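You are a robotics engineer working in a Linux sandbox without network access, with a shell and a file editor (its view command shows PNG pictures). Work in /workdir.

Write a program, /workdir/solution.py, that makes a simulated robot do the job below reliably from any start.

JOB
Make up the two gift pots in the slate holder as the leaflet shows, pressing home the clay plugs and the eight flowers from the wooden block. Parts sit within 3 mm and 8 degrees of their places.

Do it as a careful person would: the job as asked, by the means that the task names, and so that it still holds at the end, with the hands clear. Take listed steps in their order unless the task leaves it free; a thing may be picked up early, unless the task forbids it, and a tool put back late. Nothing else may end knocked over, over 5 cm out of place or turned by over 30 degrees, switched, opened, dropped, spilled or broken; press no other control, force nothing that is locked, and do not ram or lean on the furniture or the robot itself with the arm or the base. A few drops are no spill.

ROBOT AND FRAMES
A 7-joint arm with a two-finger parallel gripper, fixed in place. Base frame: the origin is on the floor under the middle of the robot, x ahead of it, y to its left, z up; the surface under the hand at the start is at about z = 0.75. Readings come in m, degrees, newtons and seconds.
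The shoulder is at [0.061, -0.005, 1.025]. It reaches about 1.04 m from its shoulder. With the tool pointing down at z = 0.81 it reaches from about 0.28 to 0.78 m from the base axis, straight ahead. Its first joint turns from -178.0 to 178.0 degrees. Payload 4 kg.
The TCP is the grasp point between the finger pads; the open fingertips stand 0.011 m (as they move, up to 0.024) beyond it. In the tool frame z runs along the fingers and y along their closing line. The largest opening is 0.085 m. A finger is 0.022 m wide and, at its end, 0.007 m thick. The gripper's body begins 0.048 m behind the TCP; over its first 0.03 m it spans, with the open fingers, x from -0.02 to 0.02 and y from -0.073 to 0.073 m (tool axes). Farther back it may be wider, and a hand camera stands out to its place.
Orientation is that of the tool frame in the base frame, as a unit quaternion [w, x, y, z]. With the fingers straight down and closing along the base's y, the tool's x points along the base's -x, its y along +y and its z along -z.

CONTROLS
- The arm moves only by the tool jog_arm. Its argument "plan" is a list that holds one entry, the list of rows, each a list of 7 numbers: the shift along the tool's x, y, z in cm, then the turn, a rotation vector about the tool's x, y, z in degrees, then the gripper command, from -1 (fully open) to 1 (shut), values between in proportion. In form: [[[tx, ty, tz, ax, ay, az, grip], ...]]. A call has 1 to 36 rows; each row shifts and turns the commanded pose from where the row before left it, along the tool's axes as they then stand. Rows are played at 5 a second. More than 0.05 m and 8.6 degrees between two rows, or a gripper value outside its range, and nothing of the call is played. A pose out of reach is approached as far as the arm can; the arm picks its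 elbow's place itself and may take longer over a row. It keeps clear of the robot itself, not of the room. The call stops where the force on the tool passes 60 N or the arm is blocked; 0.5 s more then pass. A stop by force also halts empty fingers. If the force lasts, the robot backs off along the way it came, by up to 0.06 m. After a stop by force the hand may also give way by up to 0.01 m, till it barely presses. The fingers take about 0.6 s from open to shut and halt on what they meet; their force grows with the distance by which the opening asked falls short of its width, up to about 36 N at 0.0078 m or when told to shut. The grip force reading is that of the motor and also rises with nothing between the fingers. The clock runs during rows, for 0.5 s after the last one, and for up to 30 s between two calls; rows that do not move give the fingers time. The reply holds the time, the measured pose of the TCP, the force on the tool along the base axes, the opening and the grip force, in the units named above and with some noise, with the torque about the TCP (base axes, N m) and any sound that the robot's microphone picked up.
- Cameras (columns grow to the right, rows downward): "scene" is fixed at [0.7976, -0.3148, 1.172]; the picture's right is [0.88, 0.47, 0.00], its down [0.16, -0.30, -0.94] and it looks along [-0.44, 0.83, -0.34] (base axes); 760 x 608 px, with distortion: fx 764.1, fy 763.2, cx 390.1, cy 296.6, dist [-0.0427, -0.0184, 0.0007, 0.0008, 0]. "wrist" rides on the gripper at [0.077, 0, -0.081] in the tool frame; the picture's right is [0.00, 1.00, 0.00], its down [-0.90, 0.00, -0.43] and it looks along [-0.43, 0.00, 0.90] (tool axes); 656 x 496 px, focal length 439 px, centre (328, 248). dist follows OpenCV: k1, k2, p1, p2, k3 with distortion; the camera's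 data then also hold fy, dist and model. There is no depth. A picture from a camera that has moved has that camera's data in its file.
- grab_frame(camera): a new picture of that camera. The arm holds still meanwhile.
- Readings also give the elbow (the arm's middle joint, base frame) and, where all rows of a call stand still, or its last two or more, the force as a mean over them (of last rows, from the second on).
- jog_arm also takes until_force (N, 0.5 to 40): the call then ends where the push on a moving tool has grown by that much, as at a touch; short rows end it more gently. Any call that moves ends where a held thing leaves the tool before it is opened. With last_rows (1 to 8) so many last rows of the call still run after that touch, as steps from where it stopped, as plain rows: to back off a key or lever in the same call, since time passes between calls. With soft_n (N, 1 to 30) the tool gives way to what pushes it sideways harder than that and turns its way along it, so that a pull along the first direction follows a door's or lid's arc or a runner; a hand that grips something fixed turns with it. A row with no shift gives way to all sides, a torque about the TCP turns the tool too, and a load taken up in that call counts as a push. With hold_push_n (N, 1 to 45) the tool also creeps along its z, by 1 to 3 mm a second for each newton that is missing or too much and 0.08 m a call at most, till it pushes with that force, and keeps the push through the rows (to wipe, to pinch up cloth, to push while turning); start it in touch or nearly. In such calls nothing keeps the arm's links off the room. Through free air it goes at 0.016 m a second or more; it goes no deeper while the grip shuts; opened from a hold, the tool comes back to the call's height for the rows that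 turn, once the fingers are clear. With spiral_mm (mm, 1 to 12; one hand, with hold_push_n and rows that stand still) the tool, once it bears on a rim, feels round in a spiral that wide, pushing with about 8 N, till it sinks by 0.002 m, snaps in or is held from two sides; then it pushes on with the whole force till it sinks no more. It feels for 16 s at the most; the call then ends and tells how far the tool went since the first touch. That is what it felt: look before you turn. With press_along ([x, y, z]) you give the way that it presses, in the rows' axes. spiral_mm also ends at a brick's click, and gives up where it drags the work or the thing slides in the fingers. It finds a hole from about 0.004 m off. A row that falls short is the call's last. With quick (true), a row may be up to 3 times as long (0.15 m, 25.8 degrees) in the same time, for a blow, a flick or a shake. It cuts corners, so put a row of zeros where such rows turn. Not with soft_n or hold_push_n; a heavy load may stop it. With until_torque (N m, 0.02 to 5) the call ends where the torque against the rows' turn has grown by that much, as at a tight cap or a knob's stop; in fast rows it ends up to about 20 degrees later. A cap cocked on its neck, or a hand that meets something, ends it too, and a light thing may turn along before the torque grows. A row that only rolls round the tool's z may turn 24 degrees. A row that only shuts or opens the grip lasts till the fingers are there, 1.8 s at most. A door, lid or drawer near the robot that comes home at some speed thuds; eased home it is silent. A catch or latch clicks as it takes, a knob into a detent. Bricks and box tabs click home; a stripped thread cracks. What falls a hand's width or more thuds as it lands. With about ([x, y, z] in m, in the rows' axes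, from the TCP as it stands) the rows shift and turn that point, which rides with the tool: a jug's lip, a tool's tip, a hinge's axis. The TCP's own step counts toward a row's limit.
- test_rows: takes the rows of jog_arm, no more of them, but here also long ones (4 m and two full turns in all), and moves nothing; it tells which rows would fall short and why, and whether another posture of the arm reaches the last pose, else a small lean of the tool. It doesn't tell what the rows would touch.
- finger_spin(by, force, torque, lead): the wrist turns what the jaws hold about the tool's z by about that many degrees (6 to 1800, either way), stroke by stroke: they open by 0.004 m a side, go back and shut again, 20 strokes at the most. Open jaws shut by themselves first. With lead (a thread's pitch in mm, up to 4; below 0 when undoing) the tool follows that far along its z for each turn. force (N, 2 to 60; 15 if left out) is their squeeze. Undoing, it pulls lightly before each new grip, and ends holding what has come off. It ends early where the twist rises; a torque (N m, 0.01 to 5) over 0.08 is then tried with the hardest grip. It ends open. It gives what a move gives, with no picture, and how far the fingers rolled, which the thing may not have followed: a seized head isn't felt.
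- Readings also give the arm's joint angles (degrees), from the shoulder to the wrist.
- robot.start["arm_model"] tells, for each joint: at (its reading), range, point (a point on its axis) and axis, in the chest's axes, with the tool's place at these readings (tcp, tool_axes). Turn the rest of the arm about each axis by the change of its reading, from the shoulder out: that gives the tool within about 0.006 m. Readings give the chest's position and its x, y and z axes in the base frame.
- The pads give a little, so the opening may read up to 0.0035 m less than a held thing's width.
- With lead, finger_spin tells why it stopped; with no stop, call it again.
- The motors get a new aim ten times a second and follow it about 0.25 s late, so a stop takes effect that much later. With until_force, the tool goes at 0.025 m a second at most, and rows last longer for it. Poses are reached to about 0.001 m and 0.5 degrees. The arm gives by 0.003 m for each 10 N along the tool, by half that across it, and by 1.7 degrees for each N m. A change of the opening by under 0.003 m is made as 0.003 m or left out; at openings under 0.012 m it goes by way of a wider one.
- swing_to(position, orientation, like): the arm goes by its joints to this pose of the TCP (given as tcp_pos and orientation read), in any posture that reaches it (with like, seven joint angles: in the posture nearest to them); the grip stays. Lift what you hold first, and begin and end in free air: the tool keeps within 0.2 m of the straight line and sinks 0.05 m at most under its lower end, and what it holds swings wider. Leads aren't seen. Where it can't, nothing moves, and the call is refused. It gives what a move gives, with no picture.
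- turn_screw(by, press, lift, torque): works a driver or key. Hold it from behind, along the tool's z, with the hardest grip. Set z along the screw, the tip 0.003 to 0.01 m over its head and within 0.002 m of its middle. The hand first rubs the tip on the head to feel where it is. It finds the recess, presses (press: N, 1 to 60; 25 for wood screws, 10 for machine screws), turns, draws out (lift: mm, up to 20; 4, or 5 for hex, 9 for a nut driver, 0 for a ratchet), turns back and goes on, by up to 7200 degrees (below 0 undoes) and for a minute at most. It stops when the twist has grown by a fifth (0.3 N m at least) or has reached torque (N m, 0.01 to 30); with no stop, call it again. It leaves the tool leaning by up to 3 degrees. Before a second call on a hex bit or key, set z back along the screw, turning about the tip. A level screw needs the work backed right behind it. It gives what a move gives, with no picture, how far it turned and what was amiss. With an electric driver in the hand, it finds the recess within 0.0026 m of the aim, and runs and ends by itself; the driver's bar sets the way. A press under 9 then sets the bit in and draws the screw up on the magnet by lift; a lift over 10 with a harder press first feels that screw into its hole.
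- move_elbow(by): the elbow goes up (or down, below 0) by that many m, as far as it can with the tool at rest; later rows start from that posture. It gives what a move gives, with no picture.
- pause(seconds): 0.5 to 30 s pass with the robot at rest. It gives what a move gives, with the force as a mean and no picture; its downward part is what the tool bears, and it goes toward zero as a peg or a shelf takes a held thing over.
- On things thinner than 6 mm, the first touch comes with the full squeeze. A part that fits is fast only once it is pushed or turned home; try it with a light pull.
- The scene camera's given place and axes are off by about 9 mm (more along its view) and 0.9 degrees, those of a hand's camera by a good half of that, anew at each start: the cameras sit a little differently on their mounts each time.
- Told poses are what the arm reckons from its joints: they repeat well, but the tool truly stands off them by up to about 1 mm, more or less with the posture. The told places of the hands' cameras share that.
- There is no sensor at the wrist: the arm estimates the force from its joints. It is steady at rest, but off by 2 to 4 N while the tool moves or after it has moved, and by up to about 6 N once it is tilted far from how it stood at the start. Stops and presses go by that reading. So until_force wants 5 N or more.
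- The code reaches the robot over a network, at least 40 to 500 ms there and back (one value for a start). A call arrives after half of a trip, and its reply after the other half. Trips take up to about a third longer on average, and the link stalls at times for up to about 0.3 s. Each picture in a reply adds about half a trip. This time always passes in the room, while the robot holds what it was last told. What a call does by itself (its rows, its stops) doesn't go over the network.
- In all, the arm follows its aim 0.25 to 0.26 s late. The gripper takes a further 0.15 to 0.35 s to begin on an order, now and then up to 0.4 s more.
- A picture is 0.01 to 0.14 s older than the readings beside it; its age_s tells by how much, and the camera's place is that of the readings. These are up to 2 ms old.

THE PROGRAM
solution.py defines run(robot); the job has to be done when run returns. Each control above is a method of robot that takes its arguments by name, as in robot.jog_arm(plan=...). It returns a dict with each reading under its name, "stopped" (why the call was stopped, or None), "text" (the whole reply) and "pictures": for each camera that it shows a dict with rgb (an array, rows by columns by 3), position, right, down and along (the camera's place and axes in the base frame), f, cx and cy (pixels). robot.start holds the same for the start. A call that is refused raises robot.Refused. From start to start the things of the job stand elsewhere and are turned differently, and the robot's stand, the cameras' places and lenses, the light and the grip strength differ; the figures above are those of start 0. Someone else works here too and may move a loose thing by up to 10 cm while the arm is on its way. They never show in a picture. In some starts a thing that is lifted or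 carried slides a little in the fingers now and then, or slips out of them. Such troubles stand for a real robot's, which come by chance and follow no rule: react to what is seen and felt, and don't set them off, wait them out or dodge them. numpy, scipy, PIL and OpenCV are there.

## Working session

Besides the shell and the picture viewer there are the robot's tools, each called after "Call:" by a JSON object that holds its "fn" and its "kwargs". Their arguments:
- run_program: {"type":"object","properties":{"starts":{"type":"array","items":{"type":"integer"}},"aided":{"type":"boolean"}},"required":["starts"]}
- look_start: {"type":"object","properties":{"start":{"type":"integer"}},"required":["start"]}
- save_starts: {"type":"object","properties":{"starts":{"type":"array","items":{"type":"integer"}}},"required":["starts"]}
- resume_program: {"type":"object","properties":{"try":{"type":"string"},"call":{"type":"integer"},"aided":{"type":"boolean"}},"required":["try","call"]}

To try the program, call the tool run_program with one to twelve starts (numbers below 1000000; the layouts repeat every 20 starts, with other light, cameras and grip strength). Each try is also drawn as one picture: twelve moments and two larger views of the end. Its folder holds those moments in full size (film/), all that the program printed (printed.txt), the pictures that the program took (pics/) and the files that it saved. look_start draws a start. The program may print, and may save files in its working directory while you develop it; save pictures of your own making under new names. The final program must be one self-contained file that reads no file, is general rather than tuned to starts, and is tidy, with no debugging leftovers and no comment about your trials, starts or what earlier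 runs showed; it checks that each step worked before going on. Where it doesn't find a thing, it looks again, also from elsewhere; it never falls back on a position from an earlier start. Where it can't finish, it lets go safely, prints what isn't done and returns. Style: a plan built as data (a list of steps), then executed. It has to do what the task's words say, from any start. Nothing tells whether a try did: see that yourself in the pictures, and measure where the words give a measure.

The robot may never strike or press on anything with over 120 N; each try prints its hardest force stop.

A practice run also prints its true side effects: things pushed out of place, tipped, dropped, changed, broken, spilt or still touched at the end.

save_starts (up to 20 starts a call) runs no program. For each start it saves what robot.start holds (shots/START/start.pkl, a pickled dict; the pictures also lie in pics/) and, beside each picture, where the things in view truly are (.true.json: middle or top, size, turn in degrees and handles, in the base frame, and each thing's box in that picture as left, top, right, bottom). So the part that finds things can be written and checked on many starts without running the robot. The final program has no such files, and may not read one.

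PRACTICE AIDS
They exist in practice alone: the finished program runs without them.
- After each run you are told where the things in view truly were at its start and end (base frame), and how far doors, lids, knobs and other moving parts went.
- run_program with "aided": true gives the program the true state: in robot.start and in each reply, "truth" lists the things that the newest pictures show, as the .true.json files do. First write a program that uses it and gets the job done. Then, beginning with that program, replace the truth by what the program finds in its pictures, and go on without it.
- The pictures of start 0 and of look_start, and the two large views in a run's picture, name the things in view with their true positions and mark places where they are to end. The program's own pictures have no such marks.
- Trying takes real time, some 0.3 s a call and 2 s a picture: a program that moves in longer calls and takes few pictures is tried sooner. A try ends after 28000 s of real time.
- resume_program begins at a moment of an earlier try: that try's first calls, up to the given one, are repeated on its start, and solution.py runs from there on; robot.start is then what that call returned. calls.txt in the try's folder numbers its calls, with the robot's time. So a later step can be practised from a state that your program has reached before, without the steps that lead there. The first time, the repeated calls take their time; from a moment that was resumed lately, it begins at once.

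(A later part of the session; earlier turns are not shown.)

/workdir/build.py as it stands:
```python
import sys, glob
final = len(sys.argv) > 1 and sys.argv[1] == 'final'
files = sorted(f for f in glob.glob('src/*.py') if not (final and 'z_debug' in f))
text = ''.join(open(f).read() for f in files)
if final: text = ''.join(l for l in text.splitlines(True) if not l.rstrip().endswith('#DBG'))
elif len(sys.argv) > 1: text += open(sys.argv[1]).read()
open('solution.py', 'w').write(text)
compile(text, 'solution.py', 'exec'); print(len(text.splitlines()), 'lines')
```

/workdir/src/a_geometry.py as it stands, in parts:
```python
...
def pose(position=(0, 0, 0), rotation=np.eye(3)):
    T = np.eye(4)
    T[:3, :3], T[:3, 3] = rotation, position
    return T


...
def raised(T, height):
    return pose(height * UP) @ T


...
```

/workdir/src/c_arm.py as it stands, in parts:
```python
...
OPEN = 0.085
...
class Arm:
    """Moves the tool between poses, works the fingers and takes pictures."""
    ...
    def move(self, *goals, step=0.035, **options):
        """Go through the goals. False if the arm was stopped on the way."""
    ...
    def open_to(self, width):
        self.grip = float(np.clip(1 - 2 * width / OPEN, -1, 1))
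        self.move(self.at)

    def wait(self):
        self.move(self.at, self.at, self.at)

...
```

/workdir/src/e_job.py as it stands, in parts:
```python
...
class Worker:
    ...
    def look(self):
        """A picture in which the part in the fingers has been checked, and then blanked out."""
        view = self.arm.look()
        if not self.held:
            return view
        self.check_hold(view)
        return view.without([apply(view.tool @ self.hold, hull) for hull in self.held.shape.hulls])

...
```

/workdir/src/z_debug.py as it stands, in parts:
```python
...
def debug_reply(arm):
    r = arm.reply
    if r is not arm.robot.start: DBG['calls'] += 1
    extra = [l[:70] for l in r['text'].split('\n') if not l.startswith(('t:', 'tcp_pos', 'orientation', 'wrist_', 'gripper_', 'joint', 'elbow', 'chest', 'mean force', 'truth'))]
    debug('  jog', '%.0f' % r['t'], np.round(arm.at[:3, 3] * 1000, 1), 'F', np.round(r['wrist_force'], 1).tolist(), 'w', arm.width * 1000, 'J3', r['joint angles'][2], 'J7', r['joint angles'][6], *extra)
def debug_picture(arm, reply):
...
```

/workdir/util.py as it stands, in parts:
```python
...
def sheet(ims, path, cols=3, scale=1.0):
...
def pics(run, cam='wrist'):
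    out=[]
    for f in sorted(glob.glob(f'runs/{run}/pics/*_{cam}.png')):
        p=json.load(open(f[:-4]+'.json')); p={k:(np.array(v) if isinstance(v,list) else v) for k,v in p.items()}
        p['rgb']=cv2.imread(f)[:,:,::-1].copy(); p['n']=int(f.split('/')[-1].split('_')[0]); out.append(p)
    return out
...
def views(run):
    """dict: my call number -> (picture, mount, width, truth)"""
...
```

```bash
cd /workdir; for s in 60 61 62 63 64 65; do echo "#### $s"; awk '/=====/{name=$3" "$4} /  jog/{for(i=1;i<=NF;i++) if($i=="w") w=$(i+1); if(/crack/) print name, "CRACK", w} / hold /{if(last!=name){printf "%s:%s  ", name, w; last=name}}END{print ""}' runs/011_start$s/debug.txt; done; grep -n "SETBACK\|slate holder\|direct" runs/011_start60/debug.txt | tail -32 | cut -c1-170; sed -i "s/'w', arm.width \* 1000, /'w', arm.width * 1000, 'g', r['gripper_force'], /" src/z_debug.py; python3 - <<'EOF'
import json
for t in json.load(open('shots/5/pics/000_scene.true.json'))['things']: print(t)
EOF
```

```text
#### 60
white pot:63.1  blue pot:63.6  green plug:48.8  brown plug:48.8  clear the:48.8  
#### 61
white pot:63.2  blue pot:63.2  green plug:48.8  brown plug:48.8  bunny tail:12.8  statice into:14.4  cotton boll:18.8  straw flower:19.2  
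#### 62
white pot:63.6  blue pot:63.6  green plug:48.9  brown plug:48.9  bunny tail:13.2  statice into:14.7  cotton boll CRACK 17.1

#### 63
white pot:63.2  blue pot:63.2  green plug:48.8  brown plug:48.8  bunny tail:12.8  statice into:13.7  cotton boll CRACK 17.6
cotton boll:17.6  straw flower:18.4  
#### 64
white pot:63.5  blue pot:63.2  green plug:48.8  brown plug:48.8  bunny tail:13.1  statice into:15.1  cotton boll:19.6  straw flower:18.4  
#### 65
white pot:63.7  blue pot:63.7  green plug:48.8  brown plug:48.8  bunny tail:13.2  statice into:14.9  cotton boll CRACK 18.2
cotton boll:18.2  straw flower CRACK 17.5
straw flower:17.5  
202:115 fit slate holder [0.5533 0.4395 0.7728] yaw -6.0 tilt 0.0 score 0.512 err [-0.7 -0.5 -1.2] 0.00051 0
207:117 find slate holder [0.743 0.323 0.315]
212:119   direct 0.505 searched 0.505
213:119 fit slate holder [0.5531 0.4394 0.7729] yaw -5.9 tilt 0.0 score 0.505 err [-0.9 -0.6 -1.1] 0.0562 0
218:121 find slate holder [0.777 0.317 0.316]
219:121 SETBACK the slate holder does not stay in sight
226:124   direct 0.506 searched 0.506
227:124 fit slate holder [0.5534 0.4393 0.7729] yaw -6.0 tilt 0.0 score 0.506 err [-0.6 -0.7 -1.1] 0.0257 0
232:126 find slate holder [0.74 0.318 0.311]
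237:128   direct 0.526 searched 0.526
238:128 fit slate holder [0.5529 0.4392 0.773 ] yaw -6.0 tilt 0.0 score 0.526 err [-1.1 -0.8 -1] 0.0176 0
243:130 find slate holder [0.758 0.306 0.292]
248:132   direct 0.521 searched 0.521
249:132 fit slate holder [0.5529 0.439  0.7725] yaw -6.0 tilt 0.0 score 0.521 err [-1.1 -1 -1.5] -0.00318 0
254:134 find slate holder [0.751 0.307 0.303]
259:136   direct 0.542 searched 0.542
260:136 fit slate holder [0.5533 0.4393 0.773 ] yaw -6.0 tilt 0.1 score 0.542 err [-0.7 -0.7 -1] 0.0269 0
265:138 find slate holder [0.768 0.302 0.301]
266:138 SETBACK the slate holder does not stay in sight
273:141   direct 0.496 searched 0.496
274:141 fit slate holder [0.5534 0.4391 0.773 ] yaw -5.9 tilt 0.1 score 0.496 err [-0.6 -0.9 -1] 0.0561 0
279:143 find slate holder [0.773 0.308 0.304]
284:145   direct 0.521 searched 0.521
285:145 fit slate holder [0.5533 0.4392 0.7729] yaw -5.9 tilt 0.0 score 0.521 err [-0.7 -0.8 -1.1] 0.0508 0
290:147 find slate holder [0.778 0.312 0.31]
295:149   direct 0.518 searched 0.518
296:149 fit slate holder [0.5535 0.4394 0.773 ] yaw -5.9 tilt 0.1 score 0.518 err [-0.5 -0.6 -1] 0.0509 0
301:151 find slate holder [0.746 0.314 0.309]
306:153   direct 0.509 searched 0.509
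307:153 fit slate holder [0.5533 0.4392 0.7732] yaw -5.9 tilt 0.1 score 0.509 err [-0.7 -0.8 -0.8] 0.0795 0
312:155 find slate holder [0.769 0.344 0.341]
313:155 SETBACK the slate holder does not stay in sight
{'name': 'slate pot holder', 'centre': [0.419, 0.043, 0.774], 'size': [0.21, 0.084, 0.03], 'yaw': -82.0, 'tilt': 0, 'foot_top_z': [0.759, 0.789], 'box': [298, 364, 462, 465]}
{'name': 'white gift pot', 'centre': [0.456, 0.404, 0.776], 'size': [0.064, 0.064, 0.054], 'yaw': 180.0, 'tilt': 72, 'foot_top_z': [0.736, 0.815], 'box': [277, 295, 318, 339]}
{'name': 'blue gift pot', 'centre': [0.309, 0.287, 0.786], 'size': [0.064, 0.064, 0.054], 'yaw': -60.0, 'tilt': 0, 'foot_top_z': [0.759, 0.813], 'box': [200, 323, 248, 372]}
{'name': 'green clay plug', 'centre': [0.613, 0.154, 0.788], 'size': [0.049, 0.049, 0.057], 'yaw': 151.0, 'tilt': 0, 'foot_top_z': [0.759, 0.816], 'box': [455, 321, 492, 370]}
{'name': 'wired bunny tail', 'centre': [0.393, -0.202, 0.801], 'size': [0.014, 0.014, 0.073], 'yaw': -90.0, 'tilt': 1, 'foot_top_z': [0.764, 0.837], 'box': [458, 441, 479, 506]}
{'name': 'wired bunny tail', 'centre': [0.443, -0.262, 0.801], 'size': [0.014, 0.014, 0.073], 'yaw': -90.0, 'tilt': 1, 'foot_top_z': [0.764, 0.837], 'box': [552, 459, 574, 527]}
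{'name': 'wired bunny tail', 'centre': [0.493, -0.203, 0.801], 'size': [0.014, 0.014, 0.073], 'yaw': -90.0, 'tilt': 1, 'foot_top_z': [0.764, 0.837], 'box': [558, 420, 577, 466]}
{'name': 'wired cotton boll', 'centre': [0.542, -0.262, 0.815], 'size': [0.022, 0.022, 0.102], 'yaw': -90.0, 'tilt': 1, 'foot_top_z': [0.764, 0.867], 'box': [646, 408, 674, 500]}
{'name': 'brown clay plug', 'centre': [0.365, 0.412, 0.772], 'size': [0.049, 0.049, 0.057], 'yaw': -108.0, 'tilt': 74, 'foot_top_z': [0.739, 0.806], 'box': [222, 306, 258, 347]}
{'name': 'wired statice sprig', 'centre': [0.393, -0.262, 0.798], 'size': [0.016, 0.016, 0.068], 'yaw': -90.0, 'tilt': 1, 'foot_top_z': [0.764, 0.832], 'box': [496, 481, 522, 541]}
{'name': 'wired statice sprig', 'centre': [0.443, -0.202, 0.798], 'size': [0.016, 0.016, 0.068], 'yaw': -90.0, 'tilt': 1, 'foot_top_z': [0.764, 0.832], 'box': [508, 439, 531, 492]}
{'name': 'wired statice sprig', 'centre': [0.493, -0.262, 0.798], 'size': [0.016, 0.016, 0.068], 'yaw': -90.0, 'tilt': 1, 'foot_top_z': [0.764, 0.832], 'box': [600, 456, 624, 514]}
{'name': 'wired straw flower', 'centre': [0.542, -0.202, 0.814], 'size': [0.022, 0.022, 0.101], 'yaw': -90.0, 'tilt': 1, 'foot_top_z': [0.764, 0.865], 'box': [598, 385, 625, 460]}
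{'name': 'grey project board', 'centre': [0.469, 0.018, 0.754], 'size': [0.7, 0.34, 0.009], 'yaw': -90.0, 'tilt': 0, 'foot_top_z': [0.75, 0.759], 'box': [206, 324, 786, 612]}
{'name': 'flower block', 'centre': [0.468, -0.232, 0.771], 'size': [0.104, 0.2, 0.025], 'yaw': -90.0, 'tilt': 0, 'foot_top_z': [0.759, 0.784], 'box': [427, 455, 694, 591]}
{'name': 'gift pot pair leaflet', 'centre': [0.765, 0.0, 0.883], 'size': [0.42, 0.193, 0.265], 'yaw': -90.0, 'tilt': 0, 'foot_top_z': [0.75, 1.015], 'box': [487, 167, 785, 479]}
```

```bash
cd /workdir; cat > exp.py <<'EOF'

def run(robot):
    arm = Arm(robot); arm.grip = 1 - 2*0.041/OPEN
    def st(w):
        arm.open_to(w); arm.wait()
        print('ask %.1f got %.1f force %.1f' % (w*1000, arm.width*1000, arm.reply['gripper_force']), 'CRACK' if 'crack' in arm.reply['text'] else '')
    for w in (0.030, 0.021, 0.030, 0.020, 0.030, 0.019, 0.030, 0.018, 0.030, 0.017, 0.03, 0.016, 0.03, 0.015, 0.03, 0.014, 0.03, 0.013, 0.03, 0):
        st(w)
EOF
python3 build.py exp.py
```

```text
1230 lines
```

Call:
{"fn": "resume_program", "kwargs": {"try": "runs/011_start62", "call": 274}}

```text
start 62: the program ran to its end; ended at 534 s after 40 calls; force stops 0; side effects: gift cotton broken; gift cotton is still touched; picture: runs/012_start62/film.png
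truly, at the start (base frame, m): slate pot holder middle [0.416, 0.547, 0.774], turned -43.0 degrees; white gift pot middle [0.032, 0.554, 0.786], turned -166.0 degrees; blue gift pot middle [0.257, 0.421, 0.786], turned 134.0 degrees; green clay plug middle [0.106, 0.675, 0.788], turned -94.0 degrees; wired bunny tail middle [0.456, 0.242, 0.801], turned -42.0 degrees; wired bunny tail middle [0.534, 0.239, 0.801], turned -42.0 degrees; wired bunny tail middle [0.523, 0.316, 0.801], turned -42.0 degrees; wired cotton boll middle [0.6, 0.312, 0.815], turned -42.0 degrees; brown clay plug middle [0.182, 0.569, 0.788], turned 80.0 degrees; wired statice sprig middle [0.5, 0.202, 0.798], turned -42.0 degrees; wired statice sprig middle [0.489, 0.279, 0.798], turned -42.0 degrees; wired statice sprig middle [0.567, 0.276, 0.798], turned -42.0 degrees; wired straw flower middle [0.555, 0.352, 0.814], turned -42.0 degrees; flower block middle [0.528, 0.277, 0.771], turned -42.0 degrees; grey project board middle [0.343, 0.445, 0.754], turned -42.0 degrees
truly, at the end (base frame, m): slate pot holder middle [0.416, 0.547, 0.774], turned -43.0 degrees; white gift pot middle [0.379, 0.584, 0.796], turned 164.0 degrees; blue gift pot middle [0.454, 0.513, 0.796], turned 123.0 degrees; green clay plug middle [0.379, 0.584, 0.802], turned -165.0 degrees; wired bunny tail middle [0.393, 0.58, 0.854], turned -100.0 degrees; wired bunny tail middle [0.368, 0.573, 0.854], turned -25.0 degrees; wired bunny tail middle [0.375, 0.598, 0.854], turned 35.0 degrees; wired cotton boll middle [0.599, 0.312, 0.815], turned -53.0 degrees; brown clay plug middle [0.454, 0.513, 0.802], turned 78.0 degrees; wired statice sprig middle [0.449, 0.527, 0.851], turned 55.0 degrees; wired statice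 sprig middle [0.469, 0.51, 0.851], turned -99.0 degrees; wired statice sprig middle [0.444, 0.502, 0.851], turned -36.0 degrees; wired straw flower middle [0.555, 0.354, 0.814], turned -42.0 degrees; flower block middle [0.528, 0.277, 0.771], turned -42.0 degrees; gift pot pair leaflet middle [0.6, 0.614, 0.883], turned -45.0 degrees; grey project board middle [0.343, 0.445, 0.754], turned -42.0 degrees
ask 30.0 got 30.3 force 0.1 
ask 21.0 got 21.3 force 0.1 
ask 30.0 got 30.3 force 0.0 
ask 20.0 got 20.7 force 1.1 
ask 30.0 got 30.3 force 0.1 
ask 19.0 got 19.2 force 0.1 
ask 30.0 got 30.0 force 0.1 
ask 18.0 got 18.9 force 1.5 
ask 30.0 got 30.3 force 0.1 
ask 17.0 got 19.2 force 3.2 CRACK
ask 30.0 got 30.0 force 0.1 
ask 16.0 got 17.7 force 3.1 
ask 30.0 got 30.0 force 0.0 
ask 15.0 got 17.1 force 5.7 
ask 30.0 got 30.3 force 0.1 
ask 14.0 got 17.1 force 9.8 
ask 30.0 got 30.0 force 0.0 
ask 13.0 got 17.1 force 14.0 
ask 30.0 got 30.0 force 0.1 
ask 0.0 got 15.9 force 37.7
```

```bash
cd /workdir; python3 -c "
from util import *
V=views('011_start62'); print([k for k in V if k>265])
V5=views('011_start65'); print([k for k in V5 if k>280])
V4=views('011_start64'); print([k for k in V4 if k>260])
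ims=[V[272][0]['rgb'][100:400,180:480],V[285][0]['rgb'][100:400,180:480]]
ims+=[V5[k][0]['rgb'][196:496,180:480] for k in (290,294)]+[V4[k][0]['rgb'][196:496,180:480] for k in (270,274)]
ks=[k for k in V5 if k>308][2:4]; ims+=[V5[k][0]['rgb'][196:496,180:480] for k in ks]
sheet(ims,'v/a.png',4,1.4)
best=[]
"; ls v | head -80; ls runs/007_start25/pics
```

```text
[269, 272, 280, 285, 293, 298, 306, 313]
[282, 285, 290, 292, 294, 296, 298, 308, 311, 316, 318, 320, 322, 324, 333, 338]
[262, 265, 270, 272, 274, 276, 278, 289, 292, 297, 299, 301, 303, 305, 315, 320]
a.png
b.png
l.png
l0.png
l1.png
l2.png
l3.png
m.png
s.png
sc0.png
sc1.png
sc2.png
sc3.png
sc4.png
000_scene.json
000_scene.png
000_wrist.json
000_wrist.png
004_wrist.json
004_wrist.png
006_wrist.json
006_wrist.png
009_wrist.json
009_wrist.png
011_wrist.json
011_wrist.png
```

View /workdir/v/a.png

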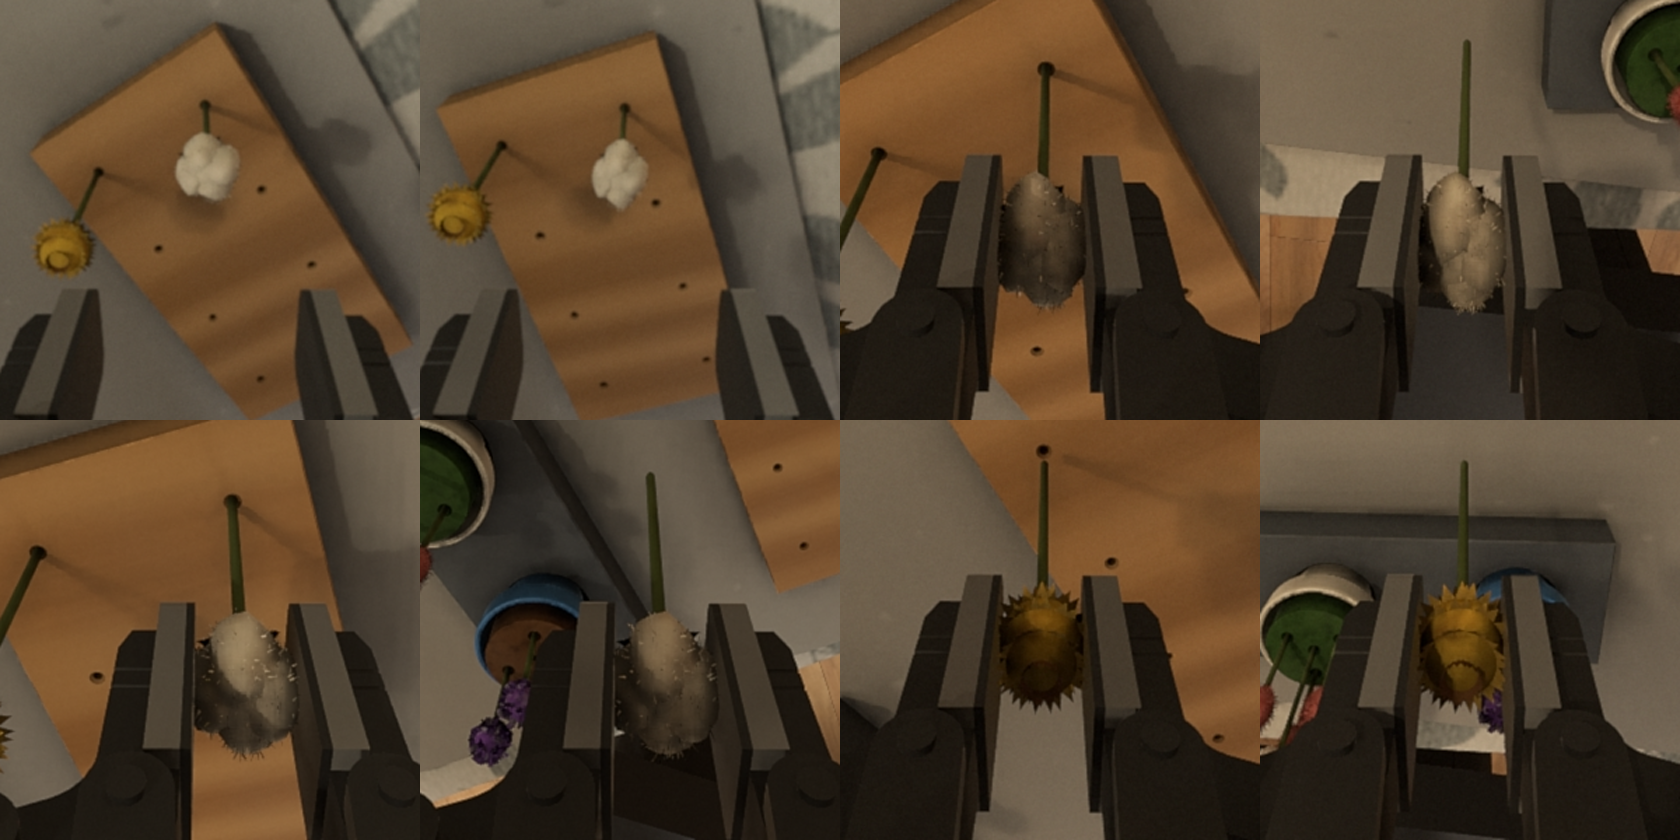

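```bash
cd /workdir; python3 -c "
import cv2
for n in ['l','l0','l1','l2','l3']: print(n, cv2.imread(f'v/{n}.png').shape)
"; ls runs/002_start5/pics runs/003_start5/pics | head -40
```

```text
l (810, 1890, 3)
l0 (992, 1312, 3)
l1 (992, 1312, 3)
l2 (992, 1312, 3)
l3 (992, 1312, 3)
runs/002_start5/pics:
000_scene.json
000_scene.png
000_wrist.json
000_wrist.png
002_wrist.json
002_wrist.png

runs/003_start5/pics:
000_scene.json
000_scene.png
000_wrist.json
000_wrist.png
002_wrist.json
002_wrist.png
004_wrist.json
004_wrist.png
007_wrist.json
007_wrist.png
010_wrist.json
010_wrist.png
012_wrist.json
012_wrist.png
014_wrist.json
014_wrist.png
017_wrist.json
017_wrist.png
019_wrist.json
019_wrist.png
021_wrist.json
021_wrist.png
025_wrist.json
025_wrist.png
029_wrist.json
029_wrist.png
031_wrist.json
031_wrist.png
034_wrist.json
034_wrist.png
```

View /workdir/v/l.png

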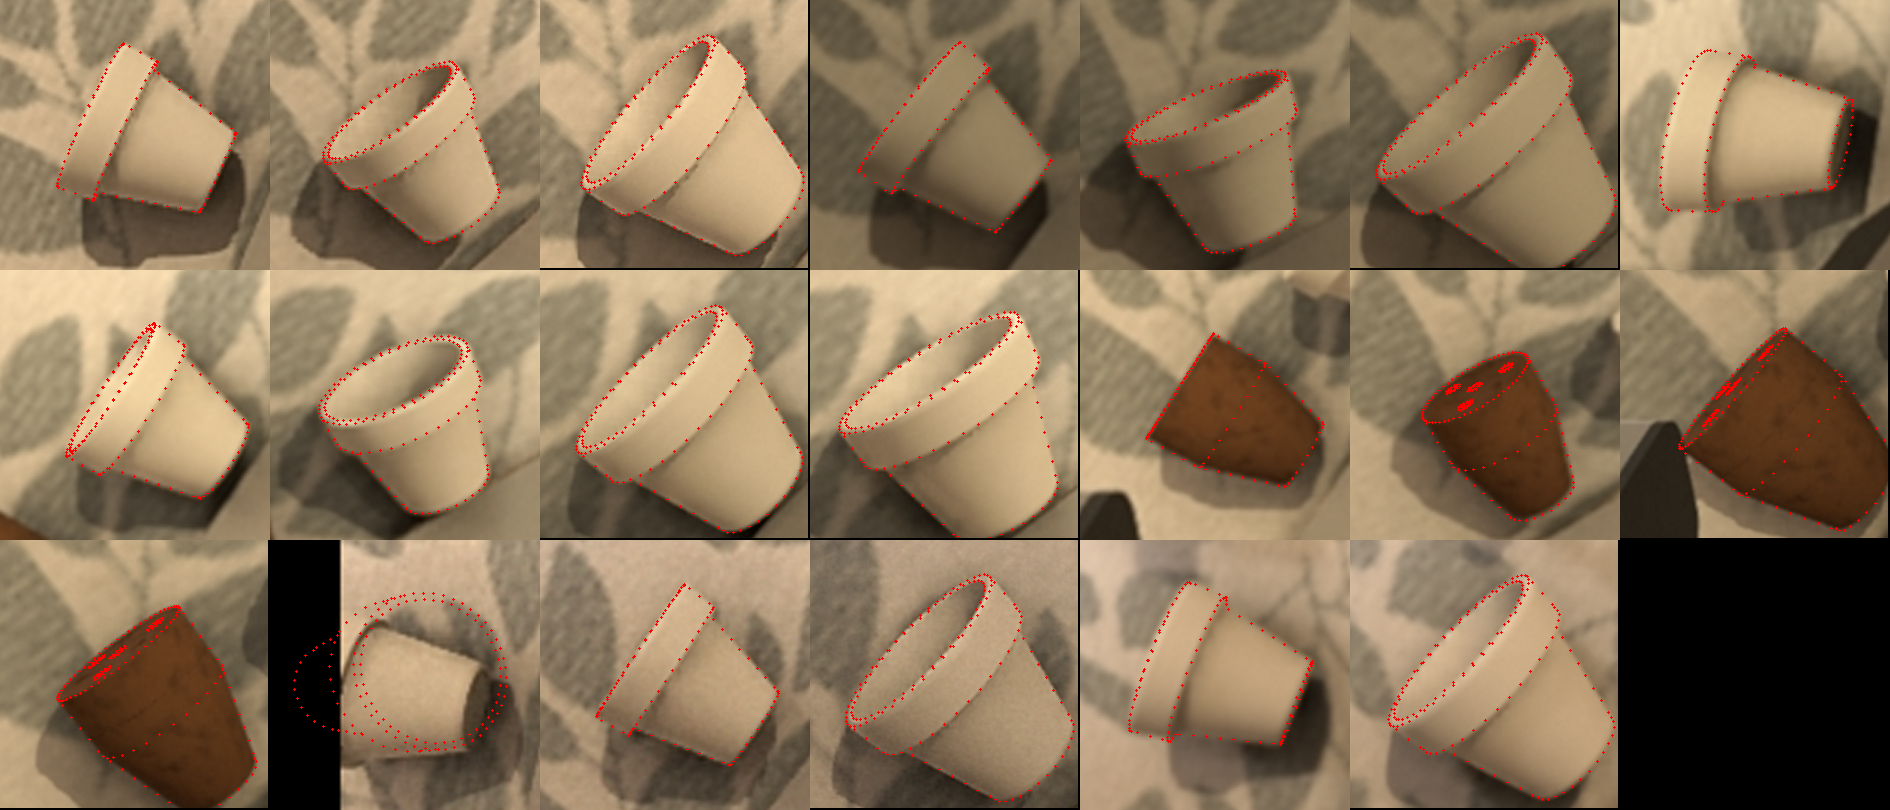

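View /workdir/v/l1.png

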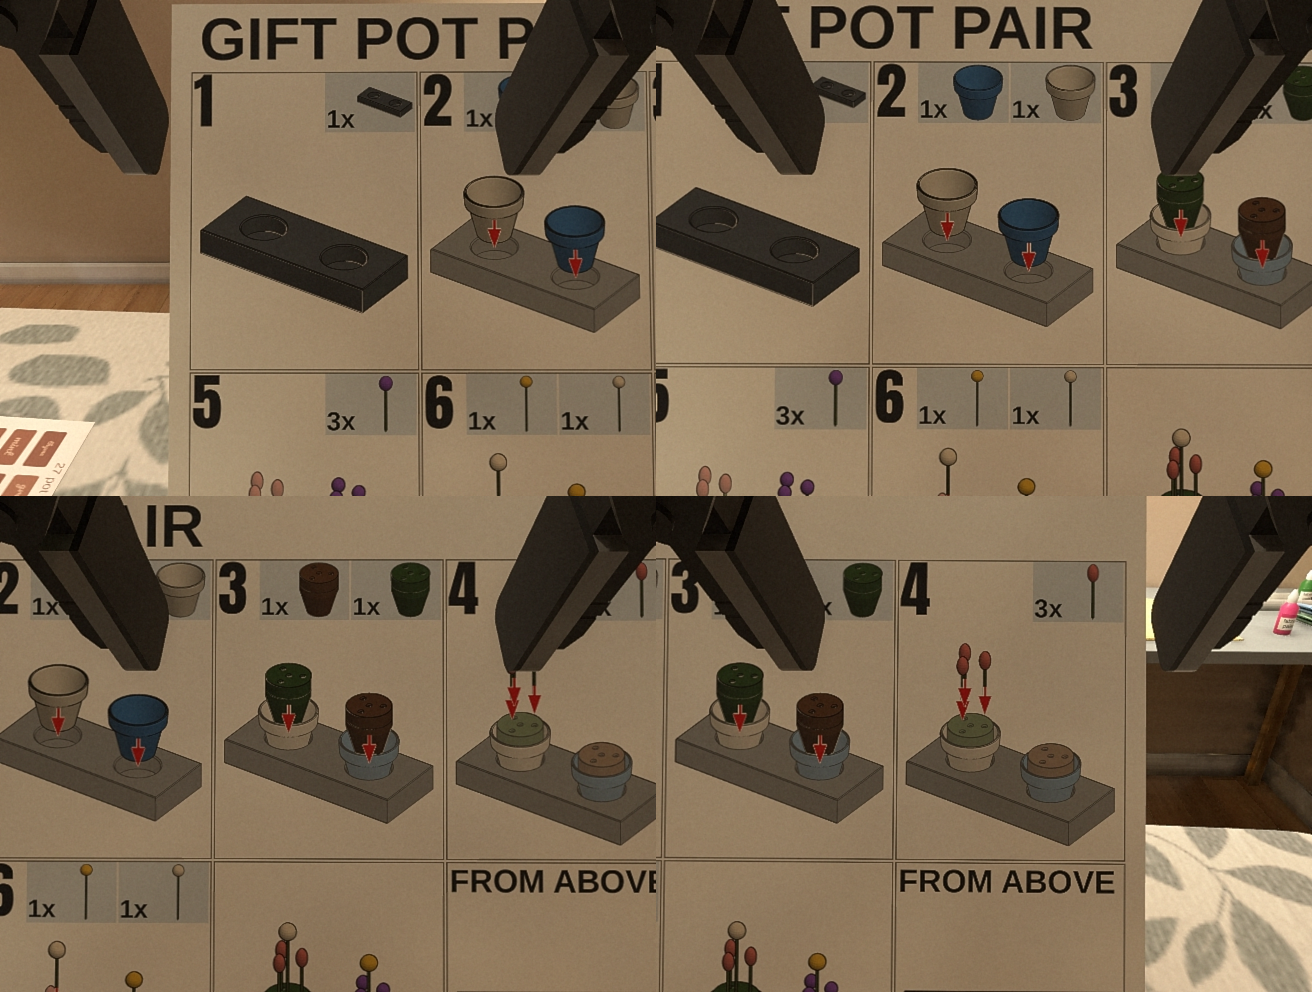

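```bash
cd /workdir; cat > exp.py <<'EOF'

def run(robot):
    arm = Arm(robot); arm.grip = 1 - 2*0.041/OPEN
    home = arm.at.copy()
    def info(tag):
        print(tag, 'w %.1f g %.1f Fz %.1f z %.1f' % (arm.width*1000, arm.reply['gripper_force'], arm.push, (arm.at[2,3]-home[2,3])*1000), 'CRACK' if 'crack' in arm.reply['text'] else '')
    arm.look()
    for w in (0.022, 0.021, 0.020):
        arm.open_to(w + 0.004); arm.open_to(w); info('ask %.1f' % (w*1000)); arm.wait(); info('  wait'); arm.look()
        out = []
        for k in range(7):
            arm.move(raised(arm.at, -0.0012)); out.append('%.1f@%.1f%s' % (arm.push, (arm.at[2,3]-home[2,3])*1000, '!' if 'crack' in arm.reply['text'] else ''))
            if arm.push > 15: break
        print('   press', *out); info('  after')
        arm.open_to(0.034); arm.move(home); arm.look()
EOF
python3 build.py exp.py
```

```text
1237 lines
```

Call:
{"fn": "resume_program", "kwargs": {"try": "runs/011_start62", "call": 274}}

```text
start 62: the program ran to its end; ended at 523 s after 43 calls; force stops 0; side effects: none; picture: runs/013_start62/film.png
truly, at the start (base frame, m): slate pot holder middle [0.416, 0.547, 0.774], turned -43.0 degrees; white gift pot middle [0.032, 0.554, 0.786], turned -166.0 degrees; blue gift pot middle [0.257, 0.421, 0.786], turned 134.0 degrees; green clay plug middle [0.106, 0.675, 0.788], turned -94.0 degrees; wired bunny tail middle [0.456, 0.242, 0.801], turned -42.0 degrees; wired bunny tail middle [0.534, 0.239, 0.801], turned -42.0 degrees; wired bunny tail middle [0.523, 0.316, 0.801], turned -42.0 degrees; wired cotton boll middle [0.6, 0.312, 0.815], turned -42.0 degrees; brown clay plug middle [0.182, 0.569, 0.788], turned 80.0 degrees; wired statice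 sprig middle [0.5, 0.202, 0.798], turned -42.0 degrees; wired statice sprig middle [0.489, 0.279, 0.798], turned -42.0 degrees; wired statice sprig middle [0.567, 0.276, 0.798], turned -42.0 degrees; wired straw flower middle [0.555, 0.352, 0.814], turned -42.0 degrees; flower block middle [0.528, 0.277, 0.771], turned -42.0 degrees; grey project board middle [0.343, 0.445, 0.754], turned -42.0 degrees
truly, at the end (base frame, m): slate pot holder middle [0.416, 0.547, 0.774], turned -43.0 degrees; white gift pot middle [0.379, 0.584, 0.796], turned 164.0 degrees; blue gift pot middle [0.454, 0.513, 0.796], turned 123.0 degrees; green clay plug middle [0.379, 0.584, 0.802], turned -165.0 degrees; wired bunny tail middle [0.393, 0.58, 0.854], turned -100.0 degrees; wired bunny tail middle [0.368, 0.573, 0.854], turned -25.0 degrees; wired bunny tail middle [0.375, 0.598, 0.854], turned 35.0 degrees; wired cotton boll middle [0.599, 0.312, 0.815], turned -47.0 degrees; brown clay plug middle [0.454, 0.513, 0.802], turned 78.0 degrees; wired statice sprig middle [0.449, 0.527, 0.851], turned 55.0 degrees; wired statice sprig middle [0.469, 0.51, 0.851], turned -99.0 degrees; wired statice sprig middle [0.444, 0.502, 0.851], turned -36.0 degrees; wired straw flower middle [0.555, 0.354, 0.814], turned -42.0 degrees; flower block middle [0.528, 0.277, 0.771], turned -42.0 degrees; gift pot pair leaflet middle [0.6, 0.614, 0.883], turned -45.0 degrees; grey project board middle [0.343, 0.445, 0.754], turned -42.0 degrees
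ask 22.0 w 22.5 g 0.0 Fz 0.6 z 0.4 
  wait w 22.5 g 0.0 Fz 0.6 z 0.4 
   press 0.9@-0.7 0.8@-1.9 0.6@-3.2 1.9@-4.4 1.6@-5.4 1.6@-6.7 2.0@-7.8
  after w 22.5 g 0.0 Fz 2.0 z -7.8 
ask 21.0 w 21.3 g 0.0 Fz -1.5 z -0.2 
  wait w 21.3 g 0.0 Fz -1.5 z -0.2 
   press -1.2@-1.4 0.2@-2.6 1.6@-3.8 1.7@-4.5 1.4@-5.9 1.5@-7.2 2.2@-8.3
  after w 21.3 g 0.1 Fz 2.2 z -8.3 
ask 20.0 w 20.7 g 0.1 Fz 0.1 z 0.5 
  wait w 20.7 g 0.6 Fz 0.1 z 0.5 
   press 1.2@-1.4 0.9@-2.0 1.0@-3.9 1.6@-4.9 1.3@-5.7 1.6@-7.2 1.3@-8.4
  after w 20.4 g 0.1 Fz 1.3 z -8.4
```

```bash
cd /workdir; sed -i 's/for w in (0.022, 0.021, 0.020):/for w in (0.0193, 0.0186, 0.018, 0.0174):/' exp.py; python3 build.py exp.py
```

```text
1237 lines
```

Call:
{"fn": "resume_program", "kwargs": {"try": "runs/011_start62", "call": 274}}

```text
start 62: the program ran to its end; ended at 540 s after 57 calls; force stops 0; side effects: none; picture: runs/014_start62/film.png
truly, at the start (base frame, m): slate pot holder middle [0.416, 0.547, 0.774], turned -43.0 degrees; white gift pot middle [0.032, 0.554, 0.786], turned -166.0 degrees; blue gift pot middle [0.257, 0.421, 0.786], turned 134.0 degrees; green clay plug middle [0.106, 0.675, 0.788], turned -94.0 degrees; wired bunny tail middle [0.456, 0.242, 0.801], turned -42.0 degrees; wired bunny tail middle [0.534, 0.239, 0.801], turned -42.0 degrees; wired bunny tail middle [0.523, 0.316, 0.801], turned -42.0 degrees; wired cotton boll middle [0.6, 0.312, 0.815], turned -42.0 degrees; brown clay plug middle [0.182, 0.569, 0.788], turned 80.0 degrees; wired statice sprig middle [0.5, 0.202, 0.798], turned -42.0 degrees; wired statice sprig middle [0.489, 0.279, 0.798], turned -42.0 degrees; wired statice sprig middle [0.567, 0.276, 0.798], turned -42.0 degrees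; wired straw flower middle [0.555, 0.352, 0.814], turned -42.0 degrees; flower block middle [0.528, 0.277, 0.771], turned -42.0 degrees; grey project board middle [0.343, 0.445, 0.754], turned -42.0 degrees
truly, at the end (base frame, m): slate pot holder middle [0.416, 0.547, 0.774], turned -43.0 degrees; white gift pot middle [0.379, 0.584, 0.796], turned 164.0 degrees; blue gift pot middle [0.454, 0.513, 0.796], turned 123.0 degrees; green clay plug middle [0.379, 0.584, 0.802], turned -165.0 degrees; wired bunny tail middle [0.393, 0.58, 0.854], turned -100.0 degrees; wired bunny tail middle [0.368, 0.573, 0.854], turned -25.0 degrees; wired bunny tail middle [0.375, 0.598, 0.854], turned 35.0 degrees; wired cotton boll middle [0.599, 0.312, 0.815], turned -52.0 degrees; brown clay plug middle [0.454, 0.513, 0.802], turned 78.0 degrees; wired statice sprig middle [0.449, 0.527, 0.851], turned 55.0 degrees; wired statice sprig middle [0.469, 0.51, 0.851], turned -99.0 degrees; wired statice sprig middle [0.444, 0.502, 0.851], turned -36.0 degrees; wired straw flower middle [0.555, 0.354, 0.814], turned -42.0 degrees; flower block middle [0.528, 0.277, 0.771], turned -42.0 degrees; gift pot pair leaflet middle [0.6, 0.614, 0.883], turned -45.0 degrees; grey project board middle [0.343, 0.445, 0.754], turned -42.0 degrees
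ask 19.3 w 20.7 g 2.6 Fz 0.7 z 0.5 
  wait w 20.7 g 2.5 Fz 0.7 z 0.5 
   press 2.6@0.4 3.2@-1.1 2.8@-2.3 2.5@-3.5 1.8@-4.8 1.9@-6.2 1.8@-7.6
  after w 19.5 g 0.8 Fz 1.8 z -7.6 
ask 18.6 w 19.5 g 2.8 Fz -1.0 z -0.4 
  wait w 19.5 g 3.4 Fz -1.0 z -0.4 
   press 0.9@-0.4 2.6@-1.0 3.3@-2.5 3.5@-3.9 2.8@-5.1 3.3@-6.6 3.4@-7.4
  after w 19.2 g 3.5 Fz 3.4 z -7.4 
ask 18.0 w 19.5 g 3.7 Fz 0.0 z 0.2 
  wait w 19.5 g 3.7 Fz 0.1 z 0.2 
   press 2.1@0.2 3.5@-0.3 4.1@-1.5 3.6@-3.2 4.3@-4.4 3.9@-5.3 3.5@-6.8
  after w 19.2 g 3.7 Fz 3.5 z -6.8 
ask 17.4 w 19.5 g 6.4 Fz -0.1 z 0.0 
  wait w 19.5 g 6.9 Fz -0.1 z 0.0 
   press 1.8@-0.1 3.6@-0.1 5.9@-0.8 5.1@-1.2 6.9@-2.7 6.8@-3.6 6.0@-4.8
  after w 19.2 g 6.3 Fz 6.0 z -4.8
```

```bash
cd /workdir; python3 -c "
from util import *
ims=[]
for r in ('013_start62','014_start62'):
  P=pics(r); print(len(P))
  ims+=[p['rgb'][280:440,250:410] for p in P[-(7 if r[2]=='3' else 9):]]
  if r[2]=='3': ims+=[ims[-1]*0]*1
sheet(ims,'v/a.png',6,2)
"
```

```text
7
9
```

View /workdir/v/a.png

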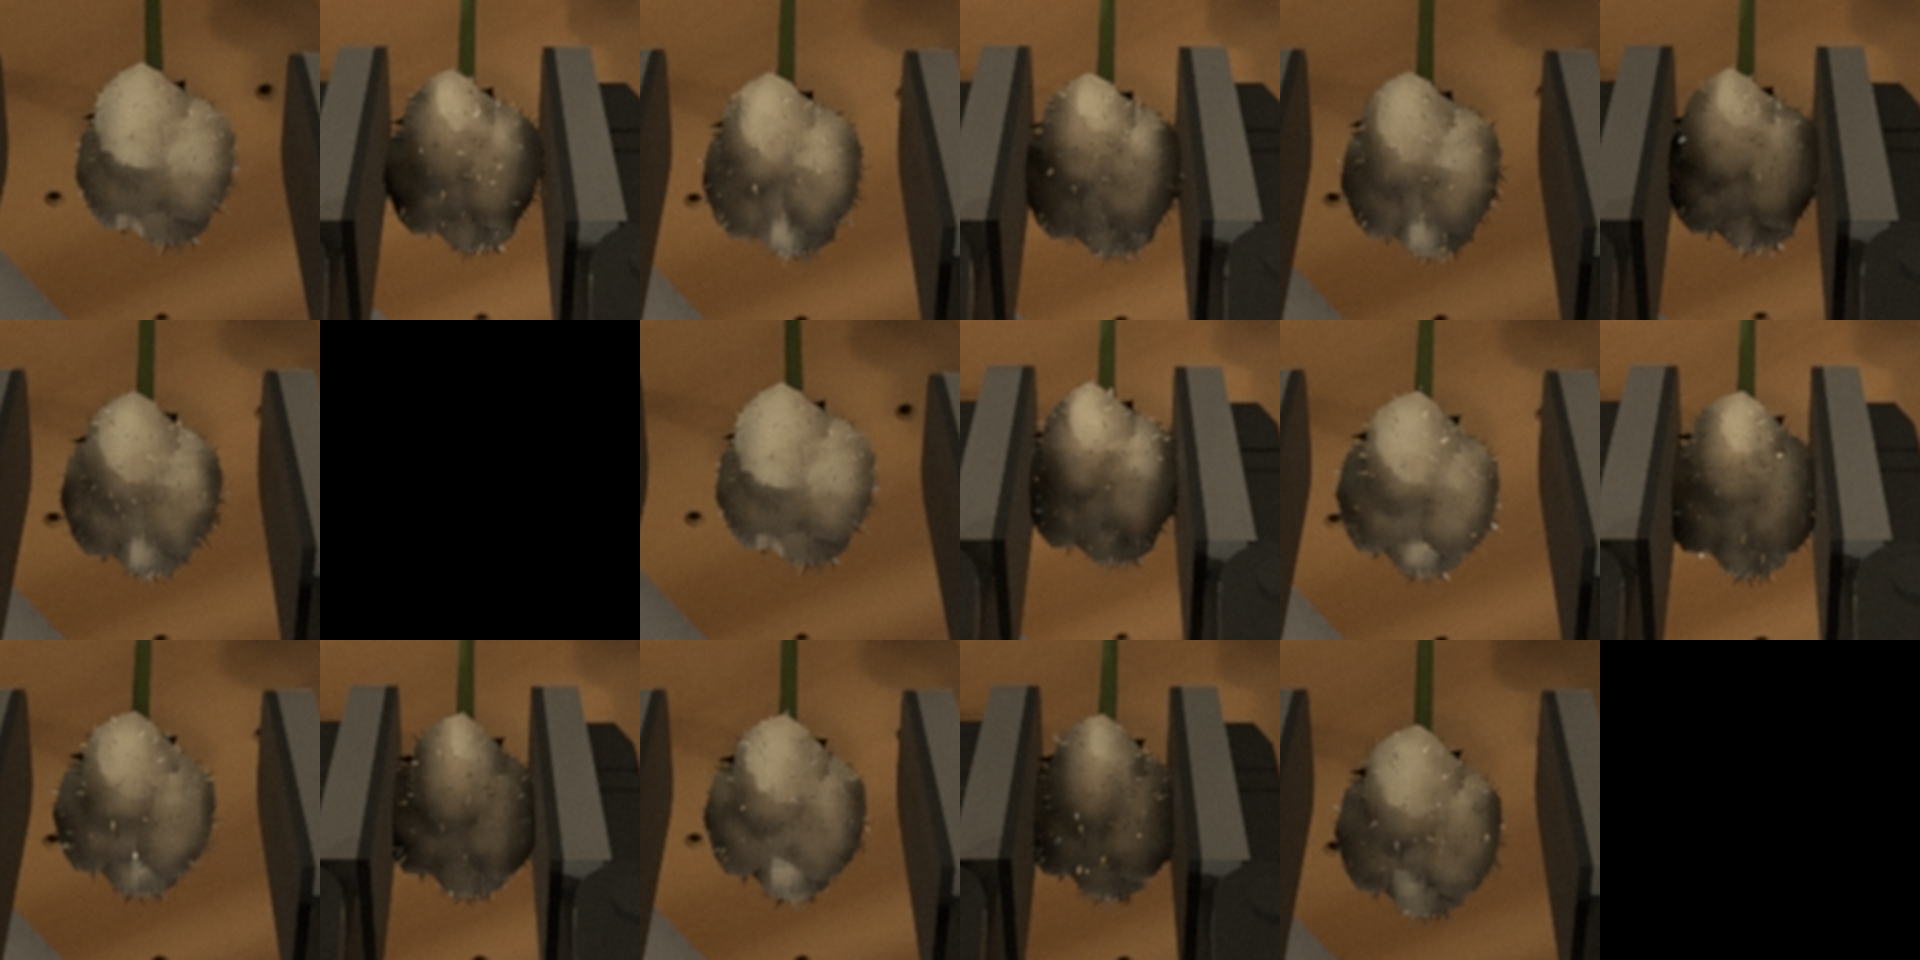

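```bash
cd /workdir; cat > exp.py <<'EOF'

def run(robot):
    arm = Arm(robot); arm.grip = 1 - 2*0.041/OPEN
    home = arm.at.copy()
    def info(tag):
        print(tag, 'w %.1f g %.1f Fz %.1f z %.1f' % (arm.width*1000, arm.reply['gripper_force'], arm.push, (arm.at[2,3]-home[2,3])*1000), 'CRACK' if 'crack' in arm.reply['text'] else '')
    def press():
        out = []
        for k in range(8):
            arm.move(raised(arm.at, -0.0015)); out.append('%.1f@%.1f%s' % (arm.push, (arm.at[2,3]-home[2,3])*1000, '!' if 'crack' in arm.reply['text'] else ''))
            if arm.push > 15: break
        print('   press', *out); arm.move(raised(arm.at, 0.003)); 
    for name, asks in (('cotton', (25, 21.8, 18.6, 15.4, 'p', 12.2, 9, 0)), ('straw', (24, 20.8, 17.6, 14.4, 'p', 11.2, 8, 0))):
        print(name)
        for w in asks:
            if w == 'p': press(); continue
            arm.open_to(w/1000); info('ask %.1f' % w); arm.wait(); info('    wait')
        arm.look(); arm.open_to(0.04); arm.move(home); arm.look()
        arm.move(raised(home, 0.05))
        if name == 'cotton':
            home = pose([-0.0448, 0.0401, -0.001]) @ home
            arm.move(raised(home, 0.05)); arm.move(home, step=0.01)
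EOF
python3 build.py exp.py
```

```text
1244 lines
```

Call:
{"fn": "resume_program", "kwargs": {"try": "runs/011_start62", "call": 274}}

```text
start 62: the program ran to its end; ended at 552 s after 58 calls; force stops 0; side effects: gift cotton broken; picture: runs/015_start62/film.png
truly, at the start (base frame, m): slate pot holder middle [0.416, 0.547, 0.774], turned -43.0 degrees; white gift pot middle [0.032, 0.554, 0.786], turned -166.0 degrees; blue gift pot middle [0.257, 0.421, 0.786], turned 134.0 degrees; green clay plug middle [0.106, 0.675, 0.788], turned -94.0 degrees; wired bunny tail middle [0.456, 0.242, 0.801], turned -42.0 degrees; wired bunny tail middle [0.534, 0.239, 0.801], turned -42.0 degrees; wired bunny tail middle [0.523, 0.316, 0.801], turned -42.0 degrees; wired cotton boll middle [0.6, 0.312, 0.815], turned -42.0 degrees; brown clay plug middle [0.182, 0.569, 0.788], turned 80.0 degrees; wired statice sprig middle [0.5, 0.202, 0.798], turned -42.0 degrees; wired statice sprig middle [0.489, 0.279, 0.798], turned -42.0 degrees; wired statice sprig middle [0.567, 0.276, 0.798], turned -42.0 degrees; wired straw flower middle [0.555, 0.352, 0.814], turned -42.0 degrees; flower block middle [0.528, 0.277, 0.771], turned -42.0 degrees; grey project board middle [0.343, 0.445, 0.754], turned -42.0 degrees
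truly, at the end (base frame, m): slate pot holder middle [0.416, 0.547, 0.774], turned -43.0 degrees; white gift pot middle [0.379, 0.584, 0.796], turned 164.0 degrees; blue gift pot middle [0.454, 0.513, 0.796], turned 123.0 degrees; green clay plug middle [0.379, 0.584, 0.802], turned -165.0 degrees; wired bunny tail middle [0.393, 0.58, 0.854], turned -100.0 degrees; wired bunny tail middle [0.368, 0.573, 0.854], turned -25.0 degrees; wired bunny tail middle [0.375, 0.598, 0.854], turned 35.0 degrees; wired cotton boll middle [0.6, 0.313, 0.815], turned -52.0 degrees; brown clay plug middle [0.454, 0.513, 0.802], turned 78.0 degrees; wired statice sprig middle [0.449, 0.527, 0.851], turned 55.0 degrees; wired statice sprig middle [0.469, 0.51, 0.851], turned -99.0 degrees; wired statice sprig middle [0.444, 0.502, 0.851], turned -36.0 degrees; wired straw flower middle [0.556, 0.353, 0.814], turned -51.0 degrees; flower block middle [0.528, 0.277, 0.771], turned -42.0 degrees; gift pot pair leaflet middle [0.6, 0.614, 0.883], turned -45.0 degrees; grey project board middle [0.343, 0.446, 0.754], turned -42.0 degrees
cotton
ask 25.0 w 25.2 g 0.0 Fz 0.6 z 0.4 
    wait w 25.2 g 0.1 Fz 0.7 z 0.4 
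ask 21.8 w 21.3 g 0.0 Fz 0.5 z 0.4 
    wait w 21.3 g 0.1 Fz 0.3 z 0.5 
ask 18.6 w 20.7 g 4.5 Fz 0.3 z 0.6 
    wait w 20.7 g 4.9 Fz 0.4 z 0.5 
ask 15.4 w 20.4 g 19.7 Fz 0.4 z 0.5 
    wait w 20.4 g 19.6 Fz 0.4 z 0.5 
   press 2.0@0.2 5.5@0.2 6.9@0.3 9.1@0.2 10.2@0.0 11.1@-0.2 12.8@-1.5 12.7@-2.7
ask 12.2 w 18.3 g 22.5 Fz 7.8 z -3.3 
    wait w 18.3 g 22.3 Fz 7.4 z -3.3 
ask 9.0 w 16.5 g 37.6 Fz 7.5 z -3.2 CRACK
    wait w 15.9 g 37.6 Fz 7.5 z -3.2 
ask 0.0 w 15.9 g 37.3 Fz 7.5 z -3.2 
    wait w 15.9 g 37.4 Fz 7.5 z -3.2 
straw
ask 24.0 w 24.3 g 0.1 Fz 1.5 z 0.0 
    wait w 24.3 g 0.1 Fz 1.5 z 0.0 
ask 20.8 w 21.3 g 0.1 Fz 1.5 z 0.0 
    wait w 21.3 g 0.0 Fz 1.5 z 0.0 
ask 17.6 w 20.4 g 7.3 Fz 1.7 z 0.1 
    wait w 20.4 g 7.7 Fz 1.8 z 0.1 
ask 14.4 w 20.4 g 19.6 Fz 1.7 z 0.1 
    wait w 20.4 g 20.1 Fz 1.6 z 0.1 
   press 4.5@0.0 5.5@0.0 6.6@0.0 9.5@-0.1 11.1@-0.2 12.2@-1.1 12.5@-1.5 14.2@-2.1
ask 11.2 w 18.0 g 37.7 Fz 11.0 z -2.1 
    wait w 18.0 g 23.5 Fz 11.0 z -2.1 
ask 8.0 w 17.7 g 37.9 Fz 11.1 z -2.1 
    wait w 17.7 g 37.7 Fz 10.9 z -2.1 
ask 0.0 w 17.7 g 37.8 Fz 10.9 z -2.1 
    wait w 17.7 g 37.6 Fz 10.9 z -2.1
```

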